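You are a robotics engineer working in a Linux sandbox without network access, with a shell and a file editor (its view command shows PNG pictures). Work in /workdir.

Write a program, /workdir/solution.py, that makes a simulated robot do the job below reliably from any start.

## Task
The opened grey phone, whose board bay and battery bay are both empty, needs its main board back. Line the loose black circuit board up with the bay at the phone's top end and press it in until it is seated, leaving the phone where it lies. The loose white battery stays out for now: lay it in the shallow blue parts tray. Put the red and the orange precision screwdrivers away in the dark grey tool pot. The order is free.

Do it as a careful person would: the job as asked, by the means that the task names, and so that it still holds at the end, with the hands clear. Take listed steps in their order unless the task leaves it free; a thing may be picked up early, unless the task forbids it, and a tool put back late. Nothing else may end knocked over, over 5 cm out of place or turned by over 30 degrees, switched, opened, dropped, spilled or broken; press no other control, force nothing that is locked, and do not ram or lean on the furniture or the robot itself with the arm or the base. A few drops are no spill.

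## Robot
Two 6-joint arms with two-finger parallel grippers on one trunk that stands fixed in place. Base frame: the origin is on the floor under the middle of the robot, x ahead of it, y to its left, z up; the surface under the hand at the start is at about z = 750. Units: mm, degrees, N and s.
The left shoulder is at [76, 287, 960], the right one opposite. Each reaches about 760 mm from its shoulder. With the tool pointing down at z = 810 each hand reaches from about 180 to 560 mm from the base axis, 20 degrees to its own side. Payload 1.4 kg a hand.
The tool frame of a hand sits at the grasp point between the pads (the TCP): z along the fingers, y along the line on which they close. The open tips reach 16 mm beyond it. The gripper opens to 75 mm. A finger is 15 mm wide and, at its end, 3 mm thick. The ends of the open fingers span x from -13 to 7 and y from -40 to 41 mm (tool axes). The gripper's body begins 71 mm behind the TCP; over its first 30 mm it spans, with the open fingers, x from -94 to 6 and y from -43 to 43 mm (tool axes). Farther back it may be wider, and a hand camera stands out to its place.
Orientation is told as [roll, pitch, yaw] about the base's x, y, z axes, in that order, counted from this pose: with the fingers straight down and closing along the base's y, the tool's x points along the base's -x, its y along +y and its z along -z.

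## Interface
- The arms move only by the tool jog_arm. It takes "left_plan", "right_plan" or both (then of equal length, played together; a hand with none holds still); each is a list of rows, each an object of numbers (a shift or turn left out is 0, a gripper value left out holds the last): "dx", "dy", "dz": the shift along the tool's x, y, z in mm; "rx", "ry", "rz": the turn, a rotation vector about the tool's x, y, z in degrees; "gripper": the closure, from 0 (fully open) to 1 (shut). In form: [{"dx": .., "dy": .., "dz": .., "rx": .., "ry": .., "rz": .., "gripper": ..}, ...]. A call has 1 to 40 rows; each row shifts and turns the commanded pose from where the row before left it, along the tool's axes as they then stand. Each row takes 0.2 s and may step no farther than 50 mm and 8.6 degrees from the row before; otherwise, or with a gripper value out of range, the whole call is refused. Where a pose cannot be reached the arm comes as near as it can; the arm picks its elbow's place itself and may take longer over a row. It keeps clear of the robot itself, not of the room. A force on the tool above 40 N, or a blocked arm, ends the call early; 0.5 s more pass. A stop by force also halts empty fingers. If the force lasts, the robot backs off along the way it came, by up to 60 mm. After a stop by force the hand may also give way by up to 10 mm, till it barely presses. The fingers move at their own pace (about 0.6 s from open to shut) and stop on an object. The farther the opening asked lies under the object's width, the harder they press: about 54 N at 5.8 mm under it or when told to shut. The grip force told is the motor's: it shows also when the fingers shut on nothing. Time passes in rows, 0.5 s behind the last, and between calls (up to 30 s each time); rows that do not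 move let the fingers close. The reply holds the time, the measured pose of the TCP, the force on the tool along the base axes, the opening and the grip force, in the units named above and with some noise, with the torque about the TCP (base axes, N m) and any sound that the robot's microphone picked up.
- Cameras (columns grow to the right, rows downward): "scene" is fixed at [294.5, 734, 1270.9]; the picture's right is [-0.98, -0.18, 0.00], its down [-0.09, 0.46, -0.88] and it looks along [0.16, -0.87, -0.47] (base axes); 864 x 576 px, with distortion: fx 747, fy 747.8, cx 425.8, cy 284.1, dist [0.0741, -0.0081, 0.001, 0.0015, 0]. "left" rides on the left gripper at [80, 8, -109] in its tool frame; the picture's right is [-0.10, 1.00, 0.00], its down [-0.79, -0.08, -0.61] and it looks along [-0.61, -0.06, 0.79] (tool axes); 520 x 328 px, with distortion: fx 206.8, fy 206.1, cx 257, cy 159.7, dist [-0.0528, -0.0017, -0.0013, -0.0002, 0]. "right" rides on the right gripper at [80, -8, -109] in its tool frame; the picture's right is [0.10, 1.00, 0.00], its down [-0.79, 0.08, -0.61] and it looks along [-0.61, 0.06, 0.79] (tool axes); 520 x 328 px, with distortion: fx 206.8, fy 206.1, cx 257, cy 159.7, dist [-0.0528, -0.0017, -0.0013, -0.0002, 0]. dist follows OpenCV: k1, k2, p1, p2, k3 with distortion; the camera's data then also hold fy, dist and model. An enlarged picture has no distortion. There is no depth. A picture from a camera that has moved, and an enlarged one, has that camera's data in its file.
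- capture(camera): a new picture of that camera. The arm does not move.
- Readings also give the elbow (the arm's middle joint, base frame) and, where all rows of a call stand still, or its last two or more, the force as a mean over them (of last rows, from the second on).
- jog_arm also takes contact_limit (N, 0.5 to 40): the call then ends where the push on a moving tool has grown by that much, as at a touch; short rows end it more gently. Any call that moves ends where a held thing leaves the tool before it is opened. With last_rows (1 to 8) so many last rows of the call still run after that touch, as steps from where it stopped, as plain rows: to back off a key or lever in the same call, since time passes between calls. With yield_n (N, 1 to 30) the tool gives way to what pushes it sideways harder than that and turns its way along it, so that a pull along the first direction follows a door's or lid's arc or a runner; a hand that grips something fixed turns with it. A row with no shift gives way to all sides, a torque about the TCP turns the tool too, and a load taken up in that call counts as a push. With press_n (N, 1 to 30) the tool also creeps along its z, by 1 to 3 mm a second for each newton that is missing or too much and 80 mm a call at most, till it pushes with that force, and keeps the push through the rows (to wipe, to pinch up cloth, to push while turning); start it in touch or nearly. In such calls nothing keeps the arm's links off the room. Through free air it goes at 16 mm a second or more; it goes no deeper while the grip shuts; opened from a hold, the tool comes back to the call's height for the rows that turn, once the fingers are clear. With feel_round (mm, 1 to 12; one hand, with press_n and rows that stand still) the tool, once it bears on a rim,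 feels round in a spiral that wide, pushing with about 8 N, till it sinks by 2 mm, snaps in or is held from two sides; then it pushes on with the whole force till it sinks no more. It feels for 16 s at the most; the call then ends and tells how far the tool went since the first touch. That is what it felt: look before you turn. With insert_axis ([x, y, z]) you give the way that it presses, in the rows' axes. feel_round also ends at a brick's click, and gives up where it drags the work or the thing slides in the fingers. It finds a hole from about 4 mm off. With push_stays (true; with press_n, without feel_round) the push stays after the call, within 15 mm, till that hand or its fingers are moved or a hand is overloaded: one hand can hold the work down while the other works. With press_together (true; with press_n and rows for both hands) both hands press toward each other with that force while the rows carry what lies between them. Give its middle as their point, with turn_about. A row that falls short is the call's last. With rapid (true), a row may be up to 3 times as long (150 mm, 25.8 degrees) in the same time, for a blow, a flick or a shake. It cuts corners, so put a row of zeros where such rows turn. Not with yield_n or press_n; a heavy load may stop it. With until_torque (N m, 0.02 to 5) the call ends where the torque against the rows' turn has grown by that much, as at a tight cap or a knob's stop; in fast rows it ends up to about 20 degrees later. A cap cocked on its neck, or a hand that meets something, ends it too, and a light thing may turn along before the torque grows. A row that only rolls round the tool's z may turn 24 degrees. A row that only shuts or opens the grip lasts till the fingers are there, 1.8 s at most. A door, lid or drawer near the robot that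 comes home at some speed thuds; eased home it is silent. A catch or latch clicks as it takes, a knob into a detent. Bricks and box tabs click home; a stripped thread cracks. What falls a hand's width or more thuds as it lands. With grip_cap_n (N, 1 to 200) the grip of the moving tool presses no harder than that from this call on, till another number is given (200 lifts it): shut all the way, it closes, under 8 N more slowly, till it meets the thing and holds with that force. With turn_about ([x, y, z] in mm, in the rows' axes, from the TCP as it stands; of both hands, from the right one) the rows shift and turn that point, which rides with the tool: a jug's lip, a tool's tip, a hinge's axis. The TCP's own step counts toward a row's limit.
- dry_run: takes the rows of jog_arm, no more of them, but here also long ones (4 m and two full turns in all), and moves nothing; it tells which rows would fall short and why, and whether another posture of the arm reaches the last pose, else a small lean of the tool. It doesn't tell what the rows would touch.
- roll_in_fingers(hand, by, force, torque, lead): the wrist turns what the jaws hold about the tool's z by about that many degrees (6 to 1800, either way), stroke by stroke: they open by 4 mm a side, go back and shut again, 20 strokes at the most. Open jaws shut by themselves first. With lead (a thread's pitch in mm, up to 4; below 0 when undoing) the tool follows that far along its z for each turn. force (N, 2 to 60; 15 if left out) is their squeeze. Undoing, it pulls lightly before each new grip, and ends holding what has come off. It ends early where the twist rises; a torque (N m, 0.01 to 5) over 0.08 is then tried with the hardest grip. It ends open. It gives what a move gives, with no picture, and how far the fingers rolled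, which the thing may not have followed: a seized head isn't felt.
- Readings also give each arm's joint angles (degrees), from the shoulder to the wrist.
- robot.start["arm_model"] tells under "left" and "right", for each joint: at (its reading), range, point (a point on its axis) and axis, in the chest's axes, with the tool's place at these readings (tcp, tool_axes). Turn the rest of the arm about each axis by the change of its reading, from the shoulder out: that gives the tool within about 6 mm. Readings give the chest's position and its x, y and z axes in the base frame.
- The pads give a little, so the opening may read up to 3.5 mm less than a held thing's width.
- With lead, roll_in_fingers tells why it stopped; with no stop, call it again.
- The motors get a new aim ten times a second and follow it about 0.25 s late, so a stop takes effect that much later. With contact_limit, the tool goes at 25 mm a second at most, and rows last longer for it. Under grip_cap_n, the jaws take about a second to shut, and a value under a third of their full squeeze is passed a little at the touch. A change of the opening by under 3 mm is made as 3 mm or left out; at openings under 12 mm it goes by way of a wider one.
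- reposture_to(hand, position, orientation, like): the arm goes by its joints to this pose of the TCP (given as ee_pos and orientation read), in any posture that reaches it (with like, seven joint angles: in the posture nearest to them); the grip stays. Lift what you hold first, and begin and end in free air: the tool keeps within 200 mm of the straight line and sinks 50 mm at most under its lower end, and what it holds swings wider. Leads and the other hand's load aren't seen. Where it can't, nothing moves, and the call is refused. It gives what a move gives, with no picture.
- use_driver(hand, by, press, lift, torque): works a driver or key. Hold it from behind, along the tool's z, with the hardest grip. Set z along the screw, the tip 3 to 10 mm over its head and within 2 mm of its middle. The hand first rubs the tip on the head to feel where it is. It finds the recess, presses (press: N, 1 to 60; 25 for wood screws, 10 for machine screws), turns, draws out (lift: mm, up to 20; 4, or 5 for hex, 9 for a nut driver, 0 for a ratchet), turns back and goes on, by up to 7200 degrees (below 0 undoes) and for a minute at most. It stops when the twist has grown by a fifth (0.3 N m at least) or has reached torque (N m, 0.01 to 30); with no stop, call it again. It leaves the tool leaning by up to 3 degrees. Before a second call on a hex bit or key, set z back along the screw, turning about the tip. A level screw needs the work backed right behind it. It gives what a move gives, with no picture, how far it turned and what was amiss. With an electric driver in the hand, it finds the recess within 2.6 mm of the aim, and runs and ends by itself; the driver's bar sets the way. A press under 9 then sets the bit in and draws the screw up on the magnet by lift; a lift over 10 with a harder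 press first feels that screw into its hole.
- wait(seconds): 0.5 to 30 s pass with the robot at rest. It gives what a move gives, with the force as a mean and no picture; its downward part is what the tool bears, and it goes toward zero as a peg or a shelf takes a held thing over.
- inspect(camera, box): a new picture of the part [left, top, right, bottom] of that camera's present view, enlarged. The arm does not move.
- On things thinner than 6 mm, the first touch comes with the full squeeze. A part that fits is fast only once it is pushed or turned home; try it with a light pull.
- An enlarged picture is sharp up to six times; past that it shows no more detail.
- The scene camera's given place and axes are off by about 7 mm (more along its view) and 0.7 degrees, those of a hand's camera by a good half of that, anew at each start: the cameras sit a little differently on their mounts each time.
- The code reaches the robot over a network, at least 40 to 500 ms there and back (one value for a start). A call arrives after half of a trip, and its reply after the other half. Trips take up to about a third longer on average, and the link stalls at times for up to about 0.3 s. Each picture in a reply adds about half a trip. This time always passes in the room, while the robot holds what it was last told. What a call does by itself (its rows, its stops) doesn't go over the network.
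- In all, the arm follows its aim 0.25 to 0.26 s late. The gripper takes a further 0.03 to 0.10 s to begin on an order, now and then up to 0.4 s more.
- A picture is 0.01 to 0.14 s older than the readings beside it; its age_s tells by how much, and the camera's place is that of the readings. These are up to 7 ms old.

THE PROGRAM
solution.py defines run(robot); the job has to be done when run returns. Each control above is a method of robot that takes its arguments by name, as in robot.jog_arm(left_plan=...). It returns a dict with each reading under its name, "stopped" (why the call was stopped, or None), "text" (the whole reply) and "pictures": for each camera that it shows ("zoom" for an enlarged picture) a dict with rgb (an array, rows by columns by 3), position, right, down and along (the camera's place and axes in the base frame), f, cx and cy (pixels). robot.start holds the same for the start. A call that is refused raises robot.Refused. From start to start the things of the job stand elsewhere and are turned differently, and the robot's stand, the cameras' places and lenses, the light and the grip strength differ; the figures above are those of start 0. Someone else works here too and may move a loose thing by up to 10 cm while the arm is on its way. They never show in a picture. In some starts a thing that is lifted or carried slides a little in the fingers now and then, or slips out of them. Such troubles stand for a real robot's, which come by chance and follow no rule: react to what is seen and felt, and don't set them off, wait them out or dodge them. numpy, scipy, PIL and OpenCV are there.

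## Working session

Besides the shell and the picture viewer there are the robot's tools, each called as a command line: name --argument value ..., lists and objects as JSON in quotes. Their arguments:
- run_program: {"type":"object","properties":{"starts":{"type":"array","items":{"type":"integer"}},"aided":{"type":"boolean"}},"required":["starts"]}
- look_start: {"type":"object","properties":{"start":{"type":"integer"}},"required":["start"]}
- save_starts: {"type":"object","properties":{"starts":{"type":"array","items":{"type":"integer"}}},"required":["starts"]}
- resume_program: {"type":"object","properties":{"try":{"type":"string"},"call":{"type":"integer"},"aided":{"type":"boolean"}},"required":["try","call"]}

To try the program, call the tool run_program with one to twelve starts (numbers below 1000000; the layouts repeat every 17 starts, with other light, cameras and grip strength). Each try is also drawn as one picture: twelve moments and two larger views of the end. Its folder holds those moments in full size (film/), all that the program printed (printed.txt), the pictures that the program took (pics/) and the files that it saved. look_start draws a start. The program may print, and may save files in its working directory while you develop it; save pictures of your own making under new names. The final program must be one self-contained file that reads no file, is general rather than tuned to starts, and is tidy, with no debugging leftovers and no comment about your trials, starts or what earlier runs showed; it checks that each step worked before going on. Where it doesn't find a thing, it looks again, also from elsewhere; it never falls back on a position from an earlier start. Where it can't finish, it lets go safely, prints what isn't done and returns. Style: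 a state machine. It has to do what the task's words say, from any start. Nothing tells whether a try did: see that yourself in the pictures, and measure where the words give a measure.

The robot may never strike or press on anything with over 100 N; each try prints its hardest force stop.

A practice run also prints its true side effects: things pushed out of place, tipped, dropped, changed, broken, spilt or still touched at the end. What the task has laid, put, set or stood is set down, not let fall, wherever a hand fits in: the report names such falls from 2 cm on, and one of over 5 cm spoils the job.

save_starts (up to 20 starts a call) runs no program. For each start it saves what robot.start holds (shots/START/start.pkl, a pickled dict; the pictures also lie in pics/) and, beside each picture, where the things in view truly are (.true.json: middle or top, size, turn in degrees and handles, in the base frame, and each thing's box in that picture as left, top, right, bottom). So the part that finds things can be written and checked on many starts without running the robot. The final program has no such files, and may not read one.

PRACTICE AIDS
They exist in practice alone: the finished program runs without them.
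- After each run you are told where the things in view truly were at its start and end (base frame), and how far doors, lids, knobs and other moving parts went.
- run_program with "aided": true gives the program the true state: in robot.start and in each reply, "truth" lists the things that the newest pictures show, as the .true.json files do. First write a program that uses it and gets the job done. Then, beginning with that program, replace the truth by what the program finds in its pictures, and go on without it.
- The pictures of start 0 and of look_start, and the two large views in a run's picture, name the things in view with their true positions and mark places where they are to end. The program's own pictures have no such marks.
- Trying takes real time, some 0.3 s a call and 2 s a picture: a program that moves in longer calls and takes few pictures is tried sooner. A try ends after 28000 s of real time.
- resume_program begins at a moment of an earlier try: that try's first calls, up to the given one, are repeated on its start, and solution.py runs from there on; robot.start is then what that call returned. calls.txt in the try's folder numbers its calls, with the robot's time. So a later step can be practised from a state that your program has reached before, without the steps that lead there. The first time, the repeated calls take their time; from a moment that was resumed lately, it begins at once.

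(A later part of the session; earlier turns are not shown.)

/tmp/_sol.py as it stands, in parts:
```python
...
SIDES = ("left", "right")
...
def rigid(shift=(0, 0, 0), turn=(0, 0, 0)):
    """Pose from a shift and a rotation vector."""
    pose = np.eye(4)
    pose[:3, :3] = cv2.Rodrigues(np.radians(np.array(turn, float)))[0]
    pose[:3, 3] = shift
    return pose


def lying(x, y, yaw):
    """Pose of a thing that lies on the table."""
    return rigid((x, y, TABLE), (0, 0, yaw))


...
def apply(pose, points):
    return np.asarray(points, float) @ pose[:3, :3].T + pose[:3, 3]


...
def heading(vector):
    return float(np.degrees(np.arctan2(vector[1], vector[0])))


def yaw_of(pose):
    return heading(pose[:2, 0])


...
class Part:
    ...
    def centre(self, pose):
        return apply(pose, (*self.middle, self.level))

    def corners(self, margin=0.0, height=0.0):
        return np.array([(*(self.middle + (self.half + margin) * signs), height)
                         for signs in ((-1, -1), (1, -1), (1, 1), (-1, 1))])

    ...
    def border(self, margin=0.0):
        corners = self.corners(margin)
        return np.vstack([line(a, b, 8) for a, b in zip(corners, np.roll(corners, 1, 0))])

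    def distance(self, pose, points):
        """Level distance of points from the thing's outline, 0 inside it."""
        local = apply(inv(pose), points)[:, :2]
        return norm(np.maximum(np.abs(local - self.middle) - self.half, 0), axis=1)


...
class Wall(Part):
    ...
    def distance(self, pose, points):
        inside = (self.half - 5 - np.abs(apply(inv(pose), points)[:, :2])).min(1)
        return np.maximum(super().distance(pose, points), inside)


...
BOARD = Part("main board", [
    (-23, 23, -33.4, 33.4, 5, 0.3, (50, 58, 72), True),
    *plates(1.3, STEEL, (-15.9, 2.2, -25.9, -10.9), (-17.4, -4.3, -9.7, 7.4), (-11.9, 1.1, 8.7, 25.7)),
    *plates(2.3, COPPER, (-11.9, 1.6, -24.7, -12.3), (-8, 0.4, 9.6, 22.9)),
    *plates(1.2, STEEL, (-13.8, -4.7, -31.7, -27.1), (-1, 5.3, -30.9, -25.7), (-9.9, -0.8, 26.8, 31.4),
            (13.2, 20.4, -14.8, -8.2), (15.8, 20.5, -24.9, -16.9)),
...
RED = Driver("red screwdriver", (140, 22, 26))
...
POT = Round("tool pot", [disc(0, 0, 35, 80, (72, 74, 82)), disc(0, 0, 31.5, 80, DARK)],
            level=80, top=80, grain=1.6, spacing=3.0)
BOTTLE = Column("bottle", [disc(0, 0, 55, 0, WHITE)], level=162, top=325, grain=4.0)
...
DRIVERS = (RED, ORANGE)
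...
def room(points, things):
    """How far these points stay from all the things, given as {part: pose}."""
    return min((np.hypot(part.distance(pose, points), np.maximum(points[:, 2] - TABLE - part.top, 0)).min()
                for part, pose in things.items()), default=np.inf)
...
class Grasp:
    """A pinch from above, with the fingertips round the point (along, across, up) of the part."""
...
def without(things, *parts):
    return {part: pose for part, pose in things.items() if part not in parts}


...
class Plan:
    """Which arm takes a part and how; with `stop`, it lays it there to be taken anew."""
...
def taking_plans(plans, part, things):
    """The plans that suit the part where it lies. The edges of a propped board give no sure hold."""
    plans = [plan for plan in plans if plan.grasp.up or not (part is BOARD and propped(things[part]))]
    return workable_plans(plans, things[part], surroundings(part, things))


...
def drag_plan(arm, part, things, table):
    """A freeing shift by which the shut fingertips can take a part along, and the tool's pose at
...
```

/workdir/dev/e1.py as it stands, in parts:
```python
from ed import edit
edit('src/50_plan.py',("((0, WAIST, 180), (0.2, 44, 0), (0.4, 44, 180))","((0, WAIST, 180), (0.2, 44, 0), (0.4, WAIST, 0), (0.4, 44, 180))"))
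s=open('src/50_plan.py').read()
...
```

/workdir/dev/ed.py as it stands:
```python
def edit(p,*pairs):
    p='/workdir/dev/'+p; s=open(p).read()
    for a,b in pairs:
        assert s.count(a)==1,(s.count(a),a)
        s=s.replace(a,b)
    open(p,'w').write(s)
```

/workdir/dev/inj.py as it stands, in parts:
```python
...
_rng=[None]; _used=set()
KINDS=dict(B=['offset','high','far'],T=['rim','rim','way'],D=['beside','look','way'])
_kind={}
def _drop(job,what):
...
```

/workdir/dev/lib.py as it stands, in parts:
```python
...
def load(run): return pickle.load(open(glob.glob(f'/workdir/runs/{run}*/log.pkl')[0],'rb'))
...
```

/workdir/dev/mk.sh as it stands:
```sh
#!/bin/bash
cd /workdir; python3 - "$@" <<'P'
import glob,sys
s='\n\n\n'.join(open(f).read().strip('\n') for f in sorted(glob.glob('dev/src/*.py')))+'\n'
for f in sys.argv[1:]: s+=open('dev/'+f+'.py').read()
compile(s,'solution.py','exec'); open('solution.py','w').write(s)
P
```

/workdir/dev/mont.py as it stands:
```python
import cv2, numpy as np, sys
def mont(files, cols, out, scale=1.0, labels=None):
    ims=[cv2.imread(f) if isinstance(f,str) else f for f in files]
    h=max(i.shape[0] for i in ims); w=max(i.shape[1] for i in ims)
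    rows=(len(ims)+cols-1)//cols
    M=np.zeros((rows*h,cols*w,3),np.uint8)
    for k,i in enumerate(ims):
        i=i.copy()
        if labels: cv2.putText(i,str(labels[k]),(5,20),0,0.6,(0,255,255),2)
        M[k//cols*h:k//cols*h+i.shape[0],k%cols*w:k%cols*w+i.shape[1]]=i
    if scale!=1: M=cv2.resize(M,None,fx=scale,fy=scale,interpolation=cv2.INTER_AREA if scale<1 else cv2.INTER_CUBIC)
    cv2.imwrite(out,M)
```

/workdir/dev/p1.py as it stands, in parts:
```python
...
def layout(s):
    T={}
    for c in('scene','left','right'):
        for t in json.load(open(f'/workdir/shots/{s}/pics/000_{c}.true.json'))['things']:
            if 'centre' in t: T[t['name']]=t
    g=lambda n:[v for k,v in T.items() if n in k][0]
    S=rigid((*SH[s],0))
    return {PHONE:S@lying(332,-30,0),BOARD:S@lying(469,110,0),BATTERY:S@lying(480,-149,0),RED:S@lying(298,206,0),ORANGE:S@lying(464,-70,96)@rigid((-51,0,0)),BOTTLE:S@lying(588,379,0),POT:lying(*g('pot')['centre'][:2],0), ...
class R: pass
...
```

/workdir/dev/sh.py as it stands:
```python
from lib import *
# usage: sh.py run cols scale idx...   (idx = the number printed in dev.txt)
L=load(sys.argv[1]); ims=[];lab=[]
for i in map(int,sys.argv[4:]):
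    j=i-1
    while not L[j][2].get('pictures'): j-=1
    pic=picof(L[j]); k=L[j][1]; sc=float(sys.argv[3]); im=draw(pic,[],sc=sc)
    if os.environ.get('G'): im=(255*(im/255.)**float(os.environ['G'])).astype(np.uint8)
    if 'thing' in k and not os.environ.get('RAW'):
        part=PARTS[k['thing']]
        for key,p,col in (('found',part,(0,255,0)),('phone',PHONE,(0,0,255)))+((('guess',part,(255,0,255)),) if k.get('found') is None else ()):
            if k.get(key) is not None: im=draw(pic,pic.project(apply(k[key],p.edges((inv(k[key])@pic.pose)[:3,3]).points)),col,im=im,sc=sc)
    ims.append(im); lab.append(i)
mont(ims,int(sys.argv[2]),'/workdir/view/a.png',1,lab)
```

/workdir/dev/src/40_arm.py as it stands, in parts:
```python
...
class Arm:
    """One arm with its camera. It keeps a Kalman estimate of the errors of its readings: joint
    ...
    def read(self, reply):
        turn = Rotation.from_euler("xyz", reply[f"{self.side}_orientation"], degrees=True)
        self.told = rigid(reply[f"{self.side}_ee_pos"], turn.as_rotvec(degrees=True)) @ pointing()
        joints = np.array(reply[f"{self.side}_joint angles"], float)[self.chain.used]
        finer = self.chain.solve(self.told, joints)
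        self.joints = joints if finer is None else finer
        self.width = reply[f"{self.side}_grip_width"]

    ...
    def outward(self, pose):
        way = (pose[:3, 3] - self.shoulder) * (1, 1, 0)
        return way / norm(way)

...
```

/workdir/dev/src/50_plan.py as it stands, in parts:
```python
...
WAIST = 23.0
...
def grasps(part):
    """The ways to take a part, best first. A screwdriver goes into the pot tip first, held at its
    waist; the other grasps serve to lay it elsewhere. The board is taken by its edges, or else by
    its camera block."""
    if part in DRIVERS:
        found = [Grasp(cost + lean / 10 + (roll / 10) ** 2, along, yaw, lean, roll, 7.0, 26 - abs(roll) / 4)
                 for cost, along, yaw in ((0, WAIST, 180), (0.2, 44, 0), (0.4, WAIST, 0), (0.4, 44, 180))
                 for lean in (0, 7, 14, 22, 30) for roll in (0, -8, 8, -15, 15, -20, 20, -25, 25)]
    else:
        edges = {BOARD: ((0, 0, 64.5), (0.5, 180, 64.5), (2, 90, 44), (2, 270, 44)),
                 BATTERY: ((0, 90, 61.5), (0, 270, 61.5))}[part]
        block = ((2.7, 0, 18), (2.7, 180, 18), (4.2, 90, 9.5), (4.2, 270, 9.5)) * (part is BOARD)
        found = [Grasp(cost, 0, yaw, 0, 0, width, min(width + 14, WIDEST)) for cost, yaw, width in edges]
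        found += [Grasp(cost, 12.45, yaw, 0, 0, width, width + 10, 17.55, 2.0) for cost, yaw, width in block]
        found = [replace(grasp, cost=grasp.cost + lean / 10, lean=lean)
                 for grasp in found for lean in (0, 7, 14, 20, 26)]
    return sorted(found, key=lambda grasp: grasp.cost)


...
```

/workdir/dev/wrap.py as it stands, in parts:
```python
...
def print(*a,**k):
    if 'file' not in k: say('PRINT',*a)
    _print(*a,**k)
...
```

run_program --starts '[47,48,49,50,55,62]' --aided true

```text
start 47: the program ran to its end; ended at 510 s after 352 calls; force stops 0; side effects: none; picture: runs/024_start47/film.png
truly, at the start (base frame, mm): red precision screwdriver middle [399.0, 206.0, 754.0], turned -90.0 degrees; grey tool pot middle [596.0, 254.0, 790.0], turned -73.0 degrees; orange precision screwdriver middle [514.0, -70.0, 755.0], turned -8.0 degrees; white phone battery middle [530.0, -149.0, 752.0], turned 0.0 degrees; blue parts tray top [407.0, -206.0, 752.0], turned -44.0 degrees; opened grey phone middle [332.0, -30.0, 753.0], turned -90.0 degrees; loudspeaker module middle [268.0, -50.0, 754.0], turned -90.0 degrees; blue parts tray middle [407.0, -206.0, 758.0], turned -40.0 degrees; black main board middle [519.0, 110.0, 752.0], turned -90.0 degrees; blue bottle cap middle [638.0, 379.0, 1061.0], turned -50.0 degrees; large water bottle middle [638.0, 379.0, 907.0], turned -50.0 degrees
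truly, at the end (base frame, mm): red precision screwdriver middle [582.0, 303.0, 754.0], turned -75.0 degrees; grey tool pot middle [598.0, 253.0, 790.0], turned -74.0 degrees; orange precision screwdriver middle [599.0, 257.0, 796.0], turned -104.0 degrees; white phone battery middle [415.0, -221.0, 756.0], turned -127.0 degrees; blue parts tray top [407.0, -206.0, 752.0], turned -44.0 degrees; opened grey phone middle [331.0, -30.0, 753.0], turned -90.0 degrees; blue parts tray middle [407.0, -206.0, 758.0], turned -40.0 degrees
truly, parts that move: clear swing hood turns from 0 (shut) to 72 (open) degrees: -0 at the start, -0 to -0 on the way, -0 at the end; watch bracelet end turns from 0 (shut) to 100 (open) degrees: -0 at the start, -0 to -0 on the way, -0 at the end; grey phone power key slides from 0 (shut) to 1 (open) mm: -0 at the start, -0 to -0 on the way, -0 at the end
line_up: injected
stand_in_pot: injected
fetch: the red screwdriver can't be reached
fetch: the red screwdriver can't be reached
lay_nearer: injected
lay_in_tray: injected
fetch: the red screwdriver can't be reached
fetch: the red screwdriver can't be reached
fetch: the red screwdriver can't be reached
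fetch: the red screwdriver can't be reached
the red screwdriver is not in the pot

start 48: the program ran to its end; ended at 439 s after 303 calls; force stops 0; side effects: none; picture: runs/024_start48/film.png
truly, at the start (base frame, mm): red precision screwdriver middle [349.0, 206.0, 754.0], turned -90.0 degrees; grey tool pot middle [567.0, 181.0, 790.0], turned -178.0 degrees; orange precision screwdriver middle [464.0, -71.0, 755.0], turned -8.0 degrees; white phone battery middle [480.0, -149.0, 752.0], turned 0.0 degrees; blue parts tray top [332.0, -296.0, 752.0], turned -85.0 degrees; opened grey phone middle [282.0, -30.0, 753.0], turned -90.0 degrees; loudspeaker module middle [218.0, -50.0, 754.0], turned -90.0 degrees; blue parts tray middle [332.0, -296.0, 758.0], turned -81.0 degrees; blue bottle cap middle [588.0, 379.0, 1061.0], turned -50.0 degrees; large water bottle middle [588.0, 379.0, 907.0], turned -50.0 degrees; black main board middle [469.0, 110.0, 752.0], turned -90.0 degrees; short side strap middle [572.0, -359.0, 757.0]; used tissue wad middle [646.0, -101.0, 753.0]; black head mount plate middle [574.0, -395.0, 758.0], turned -86.0 degrees
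truly, at the end (base frame, mm): red precision screwdriver middle [572.0, 179.0, 796.0], turned -83.0 degrees; grey tool pot middle [571.0, 182.0, 790.0], turned -177.0 degrees; orange precision screwdriver middle [567.0, 190.0, 796.0], turned -54.0 degrees; white phone battery middle [331.0, -298.0, 756.0], turned -171.0 degrees; blue parts tray top [332.0, -296.0, 752.0], turned -85.0 degrees; opened grey phone middle [282.0, -30.0, 753.0], turned -90.0 degrees; blue parts tray middle [332.0, -296.0, 758.0], turned -81.0 degrees; blue bottle cap middle [588.0, 379.0, 1061.0], turned -50.0 degrees; large water bottle middle [588.0, 379.0, 907.0], turned -50.0 degrees
truly, parts that move: clear swing hood turns from 0 (shut) to 72 (open) degrees: -0 at the start, -0 to -0 on the way, -0 at the end; grey phone power key slides from 0 (shut) to 1 (open) mm: -0 at the start, -0 to -0 on the way, -0 at the end; watch bracelet end turns from 0 (shut) to 100 (open) degrees: -0 at the start, -0 to -0 on the way, -0 at the end
line_up: injected
stand_in_pot: injected
stand_in_pot: injected
lay_in_tray: injected
all is done

start 49: the program ran to its end; ended at 470 s after 305 calls; force stops 0; side effects: none; picture: runs/024_start49/film.png
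truly, at the start (base frame, mm): red precision screwdriver middle [299.0, 206.0, 754.0], turned -90.0 degrees; grey tool pot middle [518.0, 208.0, 790.0], turned 102.0 degrees; orange precision screwdriver middle [414.0, -71.0, 755.0], turned -8.0 degrees; white phone battery middle [430.0, -149.0, 752.0], turned 0.0 degrees; blue parts tray top [301.0, -267.0, 752.0], turned -77.0 degrees; opened grey phone middle [232.0, -30.0, 753.0], turned -90.0 degrees; blue parts tray middle [301.0, -267.0, 758.0], turned -74.0 degrees; black main board middle [419.0, 110.0, 752.0], turned -90.0 degrees; loudspeaker module middle [168.0, -50.0, 754.0], turned -90.0 degrees; blue bottle cap middle [538.0, 379.0, 1061.0], turned -50.0 degrees; large water bottle middle [538.0, 379.0, 907.0], turned -50.0 degrees; short side strap middle [522.0, -359.0, 757.0]; used tissue wad middle [596.0, -101.0, 753.0]; green main board middle [616.0, -200.0, 755.0], turned 112.0 degrees; black head mount plate middle [524.0, -395.0, 758.0], turned -86.0 degrees; black head strap middle [568.0, -397.0, 759.0]
truly, at the end (base frame, mm): red precision screwdriver middle [524.0, 213.0, 796.0], turned -22.0 degrees; grey tool pot middle [522.0, 215.0, 790.0], turned 104.0 degrees; orange precision screwdriver middle [522.0, 222.0, 796.0], turned 116.0 degrees; white phone battery middle [305.0, -248.0, 756.0], turned -162.0 degrees; blue parts tray top [301.0, -267.0, 752.0], turned -77.0 degrees; opened grey phone middle [232.0, -30.0, 753.0], turned -90.0 degrees; blue parts tray middle [301.0, -267.0, 758.0], turned -74.0 degrees; blue bottle cap middle [538.0, 379.0, 1061.0], turned -50.0 degrees; large water bottle middle [538.0, 379.0, 907.0], turned -50.0 degrees; black head mount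 plate middle [524.0, -395.0, 758.0], turned -86.0 degrees; short side strap middle [522.0, -359.0, 757.0]; light blue taped cable middle [536.0, -553.0, 713.0]; black head strap middle [568.0, -397.0, 759.0]
truly, parts that move: clear swing hood turns from 0 (shut) to 72 (open) degrees: -0 at the start, -0 to -0 on the way, -0 at the end; grey phone power key slides from 0 (shut) to 1 (open) mm: -0 at the start, -0 to -0 on the way, -0 at the end; watch bracelet end turns from 0 (shut) to 100 (open) degrees: -0 at the start, -0 to -0 on the way, -0 at the end; black phone power key slides from 0 (shut) to 1 (open) mm: -0 at the start, -0 to -0 on the way, -0 at the end
line_up: injected
stand_in_pot: injected
stand_in_pot: injected
lay_in_tray: injected
all is done

start 50: the program ran to its end; ended at 523 s after 386 calls; force stops 0; side effects: none; picture: runs/024_start50/film.png
truly, at the start (base frame, mm): red precision screwdriver middle [349.0, 256.0, 754.0], turned -90.0 degrees; grey tool pot middle [530.0, 299.0, 790.0], turned -48.0 degrees; orange precision screwdriver middle [464.0, -21.0, 755.0], turned -8.0 degrees; white phone battery middle [480.0, -99.0, 752.0], turned 0.0 degrees; blue parts tray top [313.0, -138.0, 752.0], turned 41.0 degrees; opened grey phone middle [282.0, 20.0, 753.0], turned -90.0 degrees; loudspeaker module middle [218.0, 0.0, 754.0], turned -90.0 degrees; blue parts tray middle [313.0, -138.0, 758.0], turned 44.0 degrees; black main board middle [469.0, 160.0, 752.0], turned -90.0 degrees; blue bottle cap middle [588.0, 429.0, 1061.0], turned -50.0 degrees; large water bottle middle [588.0, 429.0, 907.0], turned -50.0 degrees
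truly, at the end (base frame, mm): red precision screwdriver middle [535.0, 304.0, 796.0], turned 126.0 degrees; grey tool pot middle [534.0, 300.0, 790.0], turned -48.0 degrees; orange precision screwdriver middle [537.0, 296.0, 796.0], turned -16.0 degrees; white phone battery middle [314.0, -139.0, 756.0], turned -45.0 degrees; blue parts tray top [314.0, -140.0, 752.0], turned 41.0 degrees; opened grey phone middle [282.0, 21.0, 753.0], turned -90.0 degrees; blue bottle cap middle [588.0, 429.0, 1061.0], turned -50.0 degrees; large water bottle middle [588.0, 429.0, 907.0], turned -50.0 degrees
truly, parts that move: watch bracelet end turns from 0 (shut) to 100 (open) degrees: -0 at the start, -0 to -0 on the way, -0 at the end; clear swing hood turns from 0 (shut) to 72 (open) degrees: -0 at the start, -0 to -0 on the way, -0 at the end; black phone power key slides from 0 (shut) to 1 (open) mm: -0 at the start, -0 to -0 on the way, -0 at the end; blue phone power key slides from 0 (shut) to 1 (open) mm: -0 at the start, -0 to -0 on the way, -0 at the end; grey phone power key slides from 0 (shut) to 1 (open) mm: -0 at the start, -0 to -0 on the way, -0 at the end
line_up: injected
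recover: the main board is not where it was
lay_nearer: injected
stand_in_pot: injected
lay_in_tray: injected
all is done

start 55: the program ran to its end; ended at 742 s after 504 calls; force stops 0; side effects: none; picture: runs/024_start55/film.png
truly, at the start (base frame, mm): red precision screwdriver middle [499.0, 256.0, 754.0], turned -90.0 degrees; grey tool pot middle [734.0, 286.0, 790.0], turned 53.0 degrees; orange precision screwdriver middle [614.0, -21.0, 755.0], turned -8.0 degrees; white phone battery middle [630.0, -99.0, 752.0], turned 0.0 degrees; blue parts tray top [533.0, -227.0, 752.0], turned -140.0 degrees; opened grey phone middle [432.0, 20.0, 753.0], turned -90.0 degrees; loudspeaker module middle [368.0, 0.0, 754.0], turned -90.0 degrees; blue parts tray middle [533.0, -227.0, 758.0], turned -137.0 degrees
truly, at the end (base frame, mm): red precision screwdriver middle [738.0, 283.0, 796.0], turned -159.0 degrees; grey tool pot middle [735.0, 287.0, 790.0], turned 53.0 degrees; orange precision screwdriver middle [743.0, 290.0, 798.0], turned 81.0 degrees; white phone battery middle [538.0, -228.0, 756.0], turned -47.0 degrees; blue parts tray top [536.0, -230.0, 752.0], turned -140.0 degrees; opened grey phone middle [431.0, 20.0, 753.0], turned -90.0 degrees
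truly, parts that move: grey phone power key slides from 0 (shut) to 1 (open) mm: -0 at the start, -0 to -0 on the way, -0 at the end; clear swing hood turns from 0 (shut) to 72 (open) degrees: -0 at the start, -0 to -0 on the way, -0 at the end; watch bracelet end turns from 0 (shut) to 100 (open) degrees: -0 at the start, -0 to -0 on the way, -0 at the end
line_up: injected
lay_nearer: injected
stand_in_pot: injected
lay_in_tray: injected
all is done

start 62: the program ran to its end; ended at 946 s after 556 calls; force stops 0; side effects: none; picture: runs/024_start62/film.png
truly, at the start (base frame, mm): red precision screwdriver middle [399.0, 306.0, 754.0], turned -90.0 degrees; grey tool pot middle [735.0, 345.0, 790.0], turned -101.0 degrees; orange precision screwdriver middle [514.0, 30.0, 755.0], turned -8.0 degrees; white phone battery middle [530.0, -49.0, 752.0], turned 0.0 degrees; blue parts tray top [377.0, -94.0, 752.0], turned 88.0 degrees; opened grey phone middle [332.0, 70.0, 753.0], turned -90.0 degrees; blue parts tray middle [377.0, -94.0, 758.0], turned 92.0 degrees; black head mount plate middle [624.0, -294.0, 758.0], turned -86.0 degrees; short side strap middle [622.0, -259.0, 757.0]; loudspeaker module middle [268.0, 50.0, 754.0], turned -90.0 degrees; black head strap middle [668.0, -296.0, 759.0]; light blue taped cable middle [636.0, -453.0, 713.0]; black main board middle [519.0, 210.0, 752.0], turned -90.0 degrees; purple back cover middle [765.0, -214.0, 758.0], turned 89.0 degrees; green main board middle [716.0, -100.0, 755.0], turned 112.0 degrees; dark blue phone middle [764.0, -205.0, 754.0], turned 90.0 degrees
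truly, at the end (base frame, mm): red precision screwdriver middle [689.0, 440.0, 754.0], turned 11.0 degrees; grey tool pot middle [735.0, 345.0, 790.0], turned -101.0 degrees; orange precision screwdriver middle [737.0, 344.0, 796.0], turned -125.0 degrees; white phone battery middle [377.0, -92.0, 756.0], turned 2.0 degrees; blue parts tray top [376.0, -94.0, 752.0], turned 88.0 degrees; opened grey phone middle [332.0, 70.0, 753.0], turned -90.0 degrees; blue bottle cap middle [638.0, 479.0, 1061.0], turned -50.0 degrees
truly, parts that move: clear swing hood turns from 0 (shut) to 72 (open) degrees: -0 at the start, -0 to -0 on the way, -0 at the end; watch bracelet end turns from 0 (shut) to 100 (open) degrees: -0 at the start, -0 to -0 on the way, -0 at the end; blue phone power key slides from 0 (shut) to 1 (open) mm: -0 at the start, -0 to -0 on the way, -0 at the end
stand_in_pot: injected
fetch: the red screwdriver can't be reached
recover: the red screwdriver is not where it was
fetch: the red screwdriver can't be reached
recover: the red screwdriver is not where it was
stand_in_pot: injected
lay_in_tray: injected
fetch: the red screwdriver can't be reached
recover: the red screwdriver is not where it was
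fetch: the red screwdriver can't be reached
recover: the red screwdriver is not where it was
fetch: the red screwdriver can't be reached
recover: the red screwdriver is not where it was
fetch: the red screwdriver can't be reached
recover: the red screwdriver is not where it was
the red screwdriver is not in the pot
```

```bash
cd /workdir/dev; python3 s.py 024 | cut -c1-260 | grep -v '^ *$'
```

```text
024_start47 | B@34: a t lu 
   51 PRINT INJECT ('high', array([ 3.6, 14.6,  0. ])) main board
   52 PRINT line_up: injected
    RECOVER a t lu cb p snap25 cb | R@130: a t ln a t pot 
   176 PRINT INJECT ('beside', array([-50.7,  17.4,   0. ])) red screwdriver
    <177    !! ['heard: thud'] [2.4, 0.5, -0.5]> 
   177 PRINT stand_in_pot: injected
    RECOVER a FETCH 
   186 PRINT fetch: the red screwdriver can't be reached
    RECOVER a FETCH 
   192 PRINT fetch: the red screwdriver can't be reached
    RECOVER | O@199: a t (h-) ln 
   218 PRINT INJECT way orange screwdriver
   219 PRINT lay_nearer: injected
    RECOVER a a t t pot cp | T@282: a a t tray 
   307 PRINT INJECT ('rim', array([-26.7, -15.8,   0. ])) battery
   308 PRINT lay_in_tray: injected
    RECOVER a VISIT_HOME ct | R@326: a FETCH 
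   326 PRINT fetch: the red screwdriver can't be reached
    RECOVER a FETCH 
   334 PRINT fetch: the red screwdriver can't be reached
    RECOVER a FETCH 
   340 PRINT fetch: the red screwdriver can't be reached
    RECOVER a FETCH 
   346 PRINT fetch: the red screwdriver can't be reached
    RECOVER FINISH 
   353 PRINT the red screwdriver is not in the pot
024_start48 | B@22: a t lu 
   39 PRINT INJECT ('far', array([  7.1, -29.4,   0. ])) main board
   40 PRINT line_up: injected
    RECOVER a t lu cb p snap14 cb | R@96: a t ln a t pot 
   139 PRINT INJECT ('beside', array([-63.1,   6.3,   0. ])) red screwdriver
    <140    !! ['heard: thud, thud, thud'] [3.4, -1.6, -0.7]> 
   140 PRINT stand_in_pot: injected
    RECOVER a t pot cp | O@183: a t pot 
   200 PRINT INJECT look orange screwdriver
    <201    !! ['heard: thud, thud'] [-3.2, -4.2, -0.8]> 
   201 PRINT stand_in_pot: injected
    RECOVER n a t pot cp | T@248: a t tray 
   265 PRINT INJECT ('rim', array([31.3, -1.6,  0. ])) battery
   266 PRINT lay_in_tray: injected
    RECOVER a t tray ct FINISH 
   304 PRINT all is done
024_start49 | B@22: a t lu 
   42 PRINT INJECT ('far', array([  6. , -44.5,   0. ])) main board
   43 PRINT line_up: injected
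    RECOVER a t lu cb p snap17 cb | R@96: a t ln a t pot 
   143 PRINT INJECT ('beside', array([-31.9, -48.3,   0. ])) red screwdriver
    <144    !! ['heard: thud, thud'] [4.0, 5.5, 0.3]> 
   144 PRINT stand_in_pot: injected
    RECOVER a t pot cp | O@190: a t t pot 
   216 PRINT INJECT way orange screwdriver
    <217    !! ['heard: thud'] [-0.5, -0.9, -2.7]> 
   217 PRINT stand_in_pot: injected
    RECOVER n a a t pot cp | T@268: a t tray 
   286 PRINT INJECT ('rim', array([-10.3,  17.3,   0. ])) battery
   287 PRINT lay_in_tray: injected
    RECOVER a VISIT_HOME ct FINISH 
   306 PRINT all is done
024_start50 | B@32: a t lu 
   51 PRINT INJECT ('high', array([11.3,  1.3,  0. ])) main board
   52 PRINT line_up: injected
    RECOVER n n n n 
   66 PRINT recover: the main board is not where it was
    n n a VISIT_HOME cb a t lu cb p snap11 cb | R@125: a t (h-) ln 
   140 PRINT INJECT way red screwdriver
   141 PRINT lay_nearer: injected
    RECOVER a t (h-) ln a t pot cp | O@209: a t ln a t pot 
   261 PRINT INJECT ('beside', array([-68.9,   4.3,   0. ])) orange screwdriver
    <262    !! ['heard: thud, thud, thud'] [0.3, -0.2, 1.2]> 
   262 PRINT stand_in_pot: injected
    RECOVER a t (h-) ln a t pot cp | T@327: a t tray 
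   348 PRINT INJECT ('rim', array([26.1,  1.7,  0. ])) battery
   349 PRINT lay_in_tray: injected
    RECOVER a t tray ct FINISH 
   387 PRINT all is done
024_start55 | B@57: a t lu 
   76 PRINT INJECT ('far', array([-32.3, -23.1,   0. ])) main board
   77 PRINT line_up: injected
    RECOVER a t lu cb p snap19 cb | R@166: n n n n n n n n n n a t t ln 
   223 PRINT INJECT way red screwdriver
    <224    !! ['heard: thud'] [1.3, -0.3, -1.1]> 
   224 PRINT lay_nearer: injected
    RECOVER a t ln a t pot cp | O@293: a t (h-) ln a a t pot 
   346 PRINT INJECT look orange screwdriver
    <347    !! ['heard: thud, thud'] [3.2, -0.7, 1.6]> 
   347 PRINT stand_in_pot: injected
    RECOVER a t pot cp | T@390: a FETCH a FETCH a t tray 
   466 PRINT INJECT ('rim', array([-28.4, -16.1,   0. ])) battery
   467 PRINT lay_in_tray: injected
    RECOVER a t tray ct FINISH 
   505 PRINT all is done
024_start62 | B@39: a t lu 
   65 PRINT INJECT offset [-4.5  2.7  2. ] -3.728688280912216
    cb a t lu cb p snap27 cb | R@128: a t ln a t pot 
   169 PRINT INJECT ('beside', array([-41.5,  10. ,   0. ])) red screwdriver
    <170    !! ['heard: thud'] [-6.1, 1.2, 0.0]> 
   170 PRINT stand_in_pot: injected
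    RECOVER n a FETCH 
   181 PRINT fetch: the red screwdriver can't be reached
    RECOVER n n n 
   191 PRINT recover: the red screwdriver is not where it was
    n n n n n n n n n a FETCH 
   224 PRINT fetch: the red screwdriver can't be reached
    RECOVER n n n 
   234 PRINT recover: the red screwdriver is not where it was
    | O@234: a t t pot 
   262 PRINT INJECT way orange screwdriver
   263 PRINT stand_in_pot: injected
    RECOVER a t t pot cp | T@314: a t tray 
   332 PRINT INJECT ('rim', array([ 10. , -22.2,   0. ])) battery
   333 PRINT lay_in_tray: injected
    RECOVER a t tray ct | R@369: n n n n n n n n n n n a FETCH 
   405 PRINT fetch: the red screwdriver can't be reached
    RECOVER n n n n 
   416 PRINT recover: the red screwdriver is not where it was
    n n n n n n n n n n n n a FETCH 
   452 PRINT fetch: the red screwdriver can't be reached
    RECOVER n n n n 
   463 PRINT recover: the red screwdriver is not where it was
    n n n n n n n n n n n n a FETCH 
   499 PRINT fetch: the red screwdriver can't be reached
    RECOVER n n n n 
   510 PRINT recover: the red screwdriver is not where it was
    n n n n n n n n n n n a FETCH 
   545 PRINT fetch: the red screwdriver can't be reached
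    RECOVER n n n n 
   556 PRINT recover: the red screwdriver is not where it was
    FINISH 
   557 PRINT the red screwdriver is not in the pot
```

```bash
cd /workdir/dev; cat p1.py; awk '$1>=177 && $1<=186' ../runs/024_start47/dev.txt | cut -c1-200; awk '$1>=170 && $1<=192' ../runs/024_start62/dev.txt | cut -c1-200; python3 sh.py 024_start47 2 1.3 184 186;
```

```text
from lib import *
import json
SH={0:(0,0),1:(0,50),2:(50,50),3:(-50,100),4:(150,50),5:(-50,50),6:(50,0),7:(-50,100),8:(0,-50),9:(-50,-50),10:(100,0),11:(50,100),12:(0,-50),13:(50,0),14:(0,0),15:(-50,0),16:(0,50)}
def layout(s):
    T={}
    for c in('scene','left','right'):
        for t in json.load(open(f'/workdir/shots/{s}/pics/000_{c}.true.json'))['things']:
            if 'centre' in t: T[t['name']]=t
    g=lambda n:[v for k,v in T.items() if n in k][0]
    S=rigid((*SH[s],0))
    return {PHONE:S@lying(332,-30,0),BOARD:S@lying(469,110,0),BATTERY:S@lying(480,-149,0),RED:S@lying(298,206,0),ORANGE:S@lying(464,-70,96)@rigid((-51,0,0)),BOTTLE:S@lying(588,379,0),POT:lying(*g('pot')['centre'][:2],0),TRAY:lying(*g('tray')['centre'][:2],g('tray')['yaw'])}
class R: pass
if __name__=='__main__':
  for s in range(17):
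    r=R(); r.start=pickle.load(open(f'/workdir/shots/{s}/start.pkl','rb'))
    A=[Arm(r,h) for h in SIDES]; W=layout(s); table=[c[:2] for p,v in W.items() if p is not BOTTLE for c in apply(v,p.corners())]; out=[]; t0=time.time()
    for part in HOMES:
        p=make_plan(A,part,W,table)
        o='None' if p is None else '%s a%d y%d l%d r%d'%(p.arm.side[0],p.grasp.along,p.grasp.yaw,p.grasp.lean,p.grasp.roll)
        if p and p.stop is not None: o+=' stop(%d,%d,%d)'%(*part.centre(p.stop)[:2],yaw_of(p.stop))
        elif p and part in DRIVERS:
            held=inv(replace(p.grasp,roll=0).tool(np.eye(4))); ps=into_pot(p.arm,held,without(W,part)); T=ps[-1]
            o+=' pot(yaw %d lean %d low %d)'%(heading(T[:3,2])-heading(W[POT][:3,3]-p.arm.shoulder),np.degrees(np.arccos(-T[2,2])),apply(T@held,[(0,0,4.5),(102,0,4.5)])[:,2].min()-757)
        out.append(o); W.pop(part)
    print(s,' | '.join(out),'%.1fs'%(time.time()-t0))
177    !! ['heard: thud'] [2.4, 0.5, -0.5]
177 PRINT stand_in_pot: injected
177 RECOVER red screwdriver
179   release [562.7 273.3 944.1 | -0.6 -71.9 8.0] 0.5
184   scenepot True m 0.52 sup 0.64 sh 1.00 err [ -5.2 -22.6] true [597, 253, 790] y-74 t0
186   sight l red screwdriver OK m 0.76 None [647.0 315.3 750.0 | -0.0 -0.0 -168.2]err [15.1  1.9] true [582, 303, 754] y-75 t88
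186 LOCATE red screwdriver
186 APPROACH red screwdriver
186   plan None
186 FETCH red screwdriver
186 PRINT fetch: the red screwdriver can't be reached
186 RECOVER red screwdriver
170    !! ['heard: thud'] [-6.1, 1.2, 0.0]
170 PRINT stand_in_pot: injected
170 RECOVER red screwdriver
172   release [705.4 365.5 944.9 | -1.2 -72.4 41.5] 0.0
177   scenepot True m 0.49 sup 0.80 sh 1.00 err [ 19.3 -18.5] true [735, 345, 790] y-101 t0
179   sight l red screwdriver NO m 0.28 None [707.2 367.1 754.5]
180    wide red screwdriver 0.61(697,435) 0.35(699,485) 0.14(805,551)
181   sight l red screwdriver OK m 0.73 None [695.4 490.4 750.0 | 0.0 0.0 -87.8]err [ 8.3 -0.6] true [689, 440, 754] y11 t88
181 LOCATE red screwdriver
181 APPROACH red screwdriver
181   plan None
181 FETCH red screwdriver
181 PRINT fetch: the red screwdriver can't be reached
181 RECOVER red screwdriver
186   scenepot True m 0.60 sup 0.93 sh 1.00 err [ 19.3 -18.5] true [735, 345, 790] y-101 t0
188   sight l red screwdriver NO m 0.52 None [697.3 439.4 754.5]
189    wide red screwdriver 0.37(691,467) 0.35(693,415) 0.10(845,595)
190   sight l red screwdriver NO m 0.53 None [691.3 467.4 754.5]
191   sight l red screwdriver NO m 0.52 None [693.3 415.4 754.5]
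191 PRINT recover: the red screwdriver is not where it was
191 LOCATE red screwdriver
```

View /workdir/view/a.png

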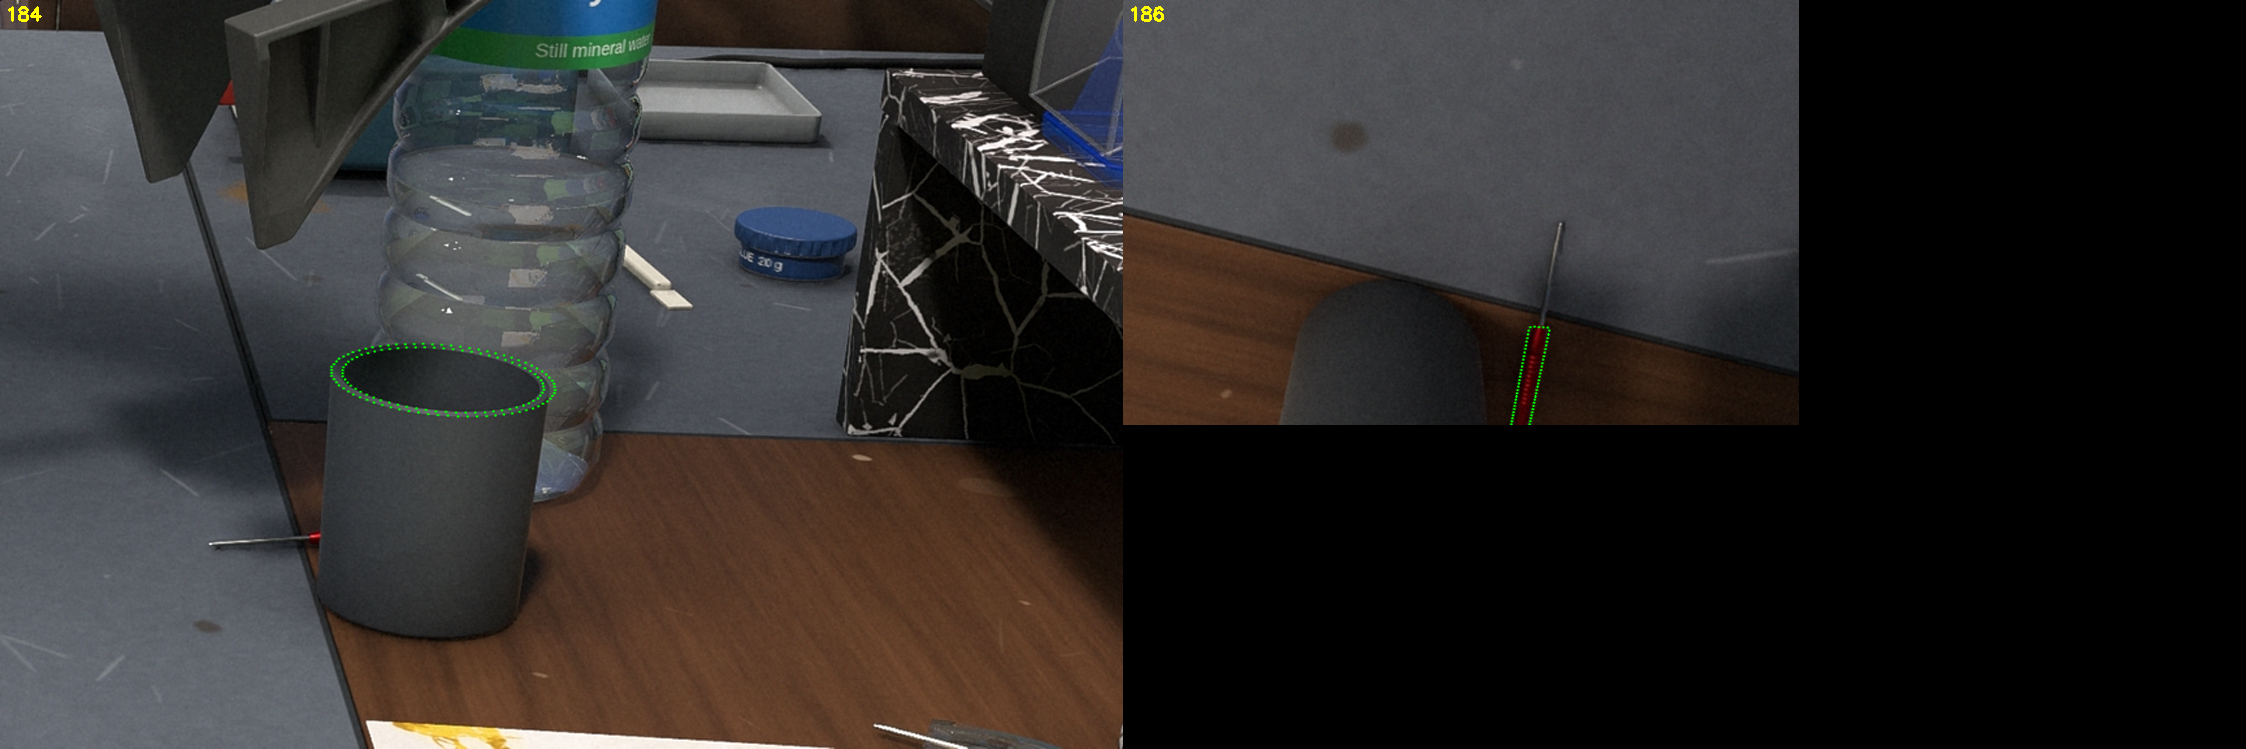

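```bash
cd /workdir/dev; cat > p2.py <<'P'
from p1 import *
import lib
old=grasps
def new(part):
    f=old(part)
    if part in DRIVERS:
        f=f+[Grasp(5+c+lean/10+(roll/10)**2,along,yaw,lean,roll,w,20) for c,along,yaw,w in ((0,58,180,7),(0,12,0,7),(0.5,23,0,7),(.5,44,180,7),(2,88,180,3)) for lean in (22,30,38) for roll in (0,-15,15)]
    return f
rng=np.random.default_rng(0); res=[]
for s in range(17):
    r=R(); r.start=pickle.load(open(f'/workdir/shots/{s}/start.pkl','rb'))
    A=[Arm(r,h) for h in SIDES]; W=layout(s); table=[c[:2] for p,v in W.items() if p is not BOTTLE for c in apply(v,p.corners())]; W.pop(BOARD)
    for k in range(8):
        while 1:
            o=A[0].outward(W[POT]); c=W[POT][:2,3]-o[:2]*rng.uniform(0,110)+rng.normal(0,35,2)
            pose=lying(*c,heading(o)+rng.choice([0,180])+rng.normal(0,45))@rigid((-51,0,0))
            if room(apply(pose,RED.border()),without(W,RED))>0.5 and POT.distance(W[POT],[RED.centre(pose)])[0]>0 and norm(c-W[POT][:2,3])>40: break
        W[RED]=pose; row=[]
        for g in (old,new):
            p=next(taking_plans((Plan(a,gr) for gr in g(RED) for a in A),RED,W),None); row.append(p and (p.grasp.along,p.grasp.yaw,p.grasp.lean,p.grasp.roll))
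            if p: break
        if not row[0]:
            try: drag_plan(A[0],RED,W,table); row.append('drag')
            except Setback: row.append('-')
            print(s,(c-W[POT][:2,3]).round(),round(yaw_of(pose)),row)
        res.append(bool(row[0]))
print(np.mean(res),len(res))
P
timeout 550 python3 p2.py
```

```text
0 [-48.  78.] 179 [None, (58, 180, 38, 0), '-']
1 [-52.  11.] -119 [None, (88, 180, 22, -15), 'drag']
1 [-81.  13.] -162 [None, (58, 180, 38, 15), 'drag']
4 [ -39. -131.] -169 [None, (58, 180, 38, -15), 'drag']
4 [-26. -58.] 132 [None, None, '-']
4 [-69.  70.] 162 [None, (88, 180, 38, 15), 'drag']
6 [-28. -41.] -52 [None, None, 'drag']
6 [-54.  -9.] 137 [None, (88, 180, 22, 15), 'drag']
9 [-33.  73.] 149 [None, (58, 180, 38, 15), '-']
10 [-74.  25.] -132 [None, (58, 180, 30, -15), 'drag']
10 [-55.  30.] -103 [None, None, '-']
10 [-73. -56.] -163 [None, (58, 180, 30, -15), 'drag']
11 [-85.  21.] 50 [None, (12, 0, 30, 0), 'drag']
11 [-85.  54.] 27 [None, None, 'drag']
12 [-41. -29.] 129 [None, (88, 180, 22, 15), '-']
12 [-59.  18.] -137 [None, (58, 180, 30, -15), '-']
13 [-29. -44.] 171 [None, (88, 180, 22, 15), 'drag']
14 [-33. -38.] 149 [None, (88, 180, 22, 15), '-']
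14 [-42. -13.] 119 [None, (88, 180, 30, 15), '-']
14 [29. 44.] 128 [None, None, '-']
15 [-47. -34.] 164 [None, (58, 180, 38, 15), 'drag']
0.8455882352941176 136
```

```bash
cd /workdir/dev; python3 - <<'P'
import sys; sys.path.insert(0,'/workdir/dev')
from ed import edit
edit('src/50_plan.py',
('''        found = [Grasp(cost + lean / 10 + (roll / 10) ** 2, along, yaw, lean, roll, 7.0, 26 - abs(roll) / 4)
                 for cost, along, yaw in ((0, WAIST, 180), (0.2, 44, 0), (0.4, WAIST, 0), (0.4, 44, 180))
                 for lean in (0, 7, 14, 22, 30) for roll in (0, -8, 8, -15, 15, -20, 20, -25, 25)]
''','''        places = ((0, WAIST, 180, 7), (0.2, 44, 0, 7), (0.4, WAIST, 0, 7), (0.4, 44, 180, 7),
                  (4, 57, 180, 7), (4, 14, 0, 7), (7, 86, 180, 3))
        found = [Grasp(cost + lean / 10 + (roll / 10) ** 2, along, yaw, lean, roll, width, 26 - abs(roll) / 4)
                 for cost, along, yaw, width in places
                 for lean in (0, 7, 14, 22, 30, 38) for roll in (0, -8, 8, -15, 15, -20, 20, -25, 25)]
'''))
s=open('inj.py').read()
s=s.replace("KINDS=dict(B=['offset','high','far'],T=['rim','rim','way'],D=['beside','look','way'])","KINDS=dict(B=['offset','high','far'],T=['rim','rim','way'],D=['beside','look','way'])\nKINDS=dict(B=[],T=['way'],D=['beside'])")
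open('inj.py','w').write(s)
P
timeout 500 python3 p1.py; ./mk.sh wrap inj
```

```text
0 l a0 y0 l7 r0 | r a23 y180 l0 r-15 pot(yaw 0 lean 72 low 4) | r a23 y180 l0 r0 pot(yaw 0 lean 72 low 4) | r a0 y90 l0 r0 1.0s
1 l a0 y0 l0 r0 | l a44 y0 l0 r0 stop(455,233,59) | r a44 y0 l0 r0 stop(405,33,96) | r a0 y90 l0 r0 2.3s
2 l a0 y0 l20 r0 | l a44 y0 l0 r0 stop(455,229,59) | r a23 y0 l14 r0 stop(455,54,96) | r a0 y270 l0 r0 2.8s
3 l a0 y0 l0 r0 | l a23 y0 l7 r0 stop(380,315,-59) | l a23 y180 l0 r0 pot(yaw 0 lean 66 low 4) | r a0 y90 l0 r0 2.4s
4 l a0 y0 l26 r0 | l a44 y0 l0 r0 stop(480,222,59) | r a44 y0 l38 r-15 stop(430,147,96) | None 5.3s
5 l a0 y270 l0 r0 | l a23 y0 l0 r-8 stop(405,154,59) | r a23 y180 l0 r0 pot(yaw 0 lean 66 low 4) | r a0 y90 l0 r0 2.2s
6 l a0 y0 l7 r0 | l a23 y0 l0 r0 stop(455,184,59) | r a23 y0 l0 r0 stop(355,84,96) | r a0 y90 l0 r0 2.6s
7 l a0 y0 l7 r0 | l a23 y0 l0 r0 stop(405,235,59) | l a23 y180 l0 r0 pot(yaw 0 lean 66 low 4) | r a0 y90 l0 r0 2.4s
8 l a0 y0 l0 r0 | l a44 y0 l0 r0 stop(405,77,-29) | r a23 y180 l0 r0 pot(yaw 0 lean 72 low 4) | r a0 y90 l0 r0 1.6s
9 r a0 y0 l7 r0 | l a44 y0 l0 r0 stop(380,63,-29) | r a23 y180 l0 r0 pot(yaw 0 lean 66 low 4) | r a0 y90 l0 r0 1.5s
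10 l a0 y0 l20 r0 | l a44 y0 l0 r0 stop(455,196,59) | r a23 y0 l7 r-8 stop(380,96,96) | None 3.2s
11 l a0 y0 l0 r0 | l a44 y0 l0 r0 stop(480,294,-90) | l a44 y180 l7 r8 stop(455,69,96) | r a0 y270 l0 r0 3.1s
12 l a0 y0 l0 r0 | l a44 y0 l0 r0 stop(405,87,59) | r a44 y0 l0 r0 stop(330,37,96) | r a0 y90 l0 r0 2.2s
13 l a0 y0 l7 r0 | l a44 y0 l0 r0 stop(455,169,59) | r a23 y0 l0 r0 stop(355,94,96) | r a0 y90 l0 r0 2.5s
14 l a0 y0 l20 r0 | r a23 y180 l0 r-15 pot(yaw 0 lean 66 low 4) | r a23 y180 l0 r0 pot(yaw 0 lean 66 low 4) | r a0 y90 l0 r0 0.9s
15 l a0 y0 l7 r0 | l a23 y0 l0 r0 stop(430,112,59) | r a23 y180 l0 r0 pot(yaw 0 lean 66 low 4) | r a0 y90 l0 r0 2.1s
16 l a0 y0 l0 r0 | l a23 y0 l7 r0 stop(455,211,59) | r a44 y0 l0 r0 stop(405,36,96) | r a0 y90 l0 r0 2.3s
```

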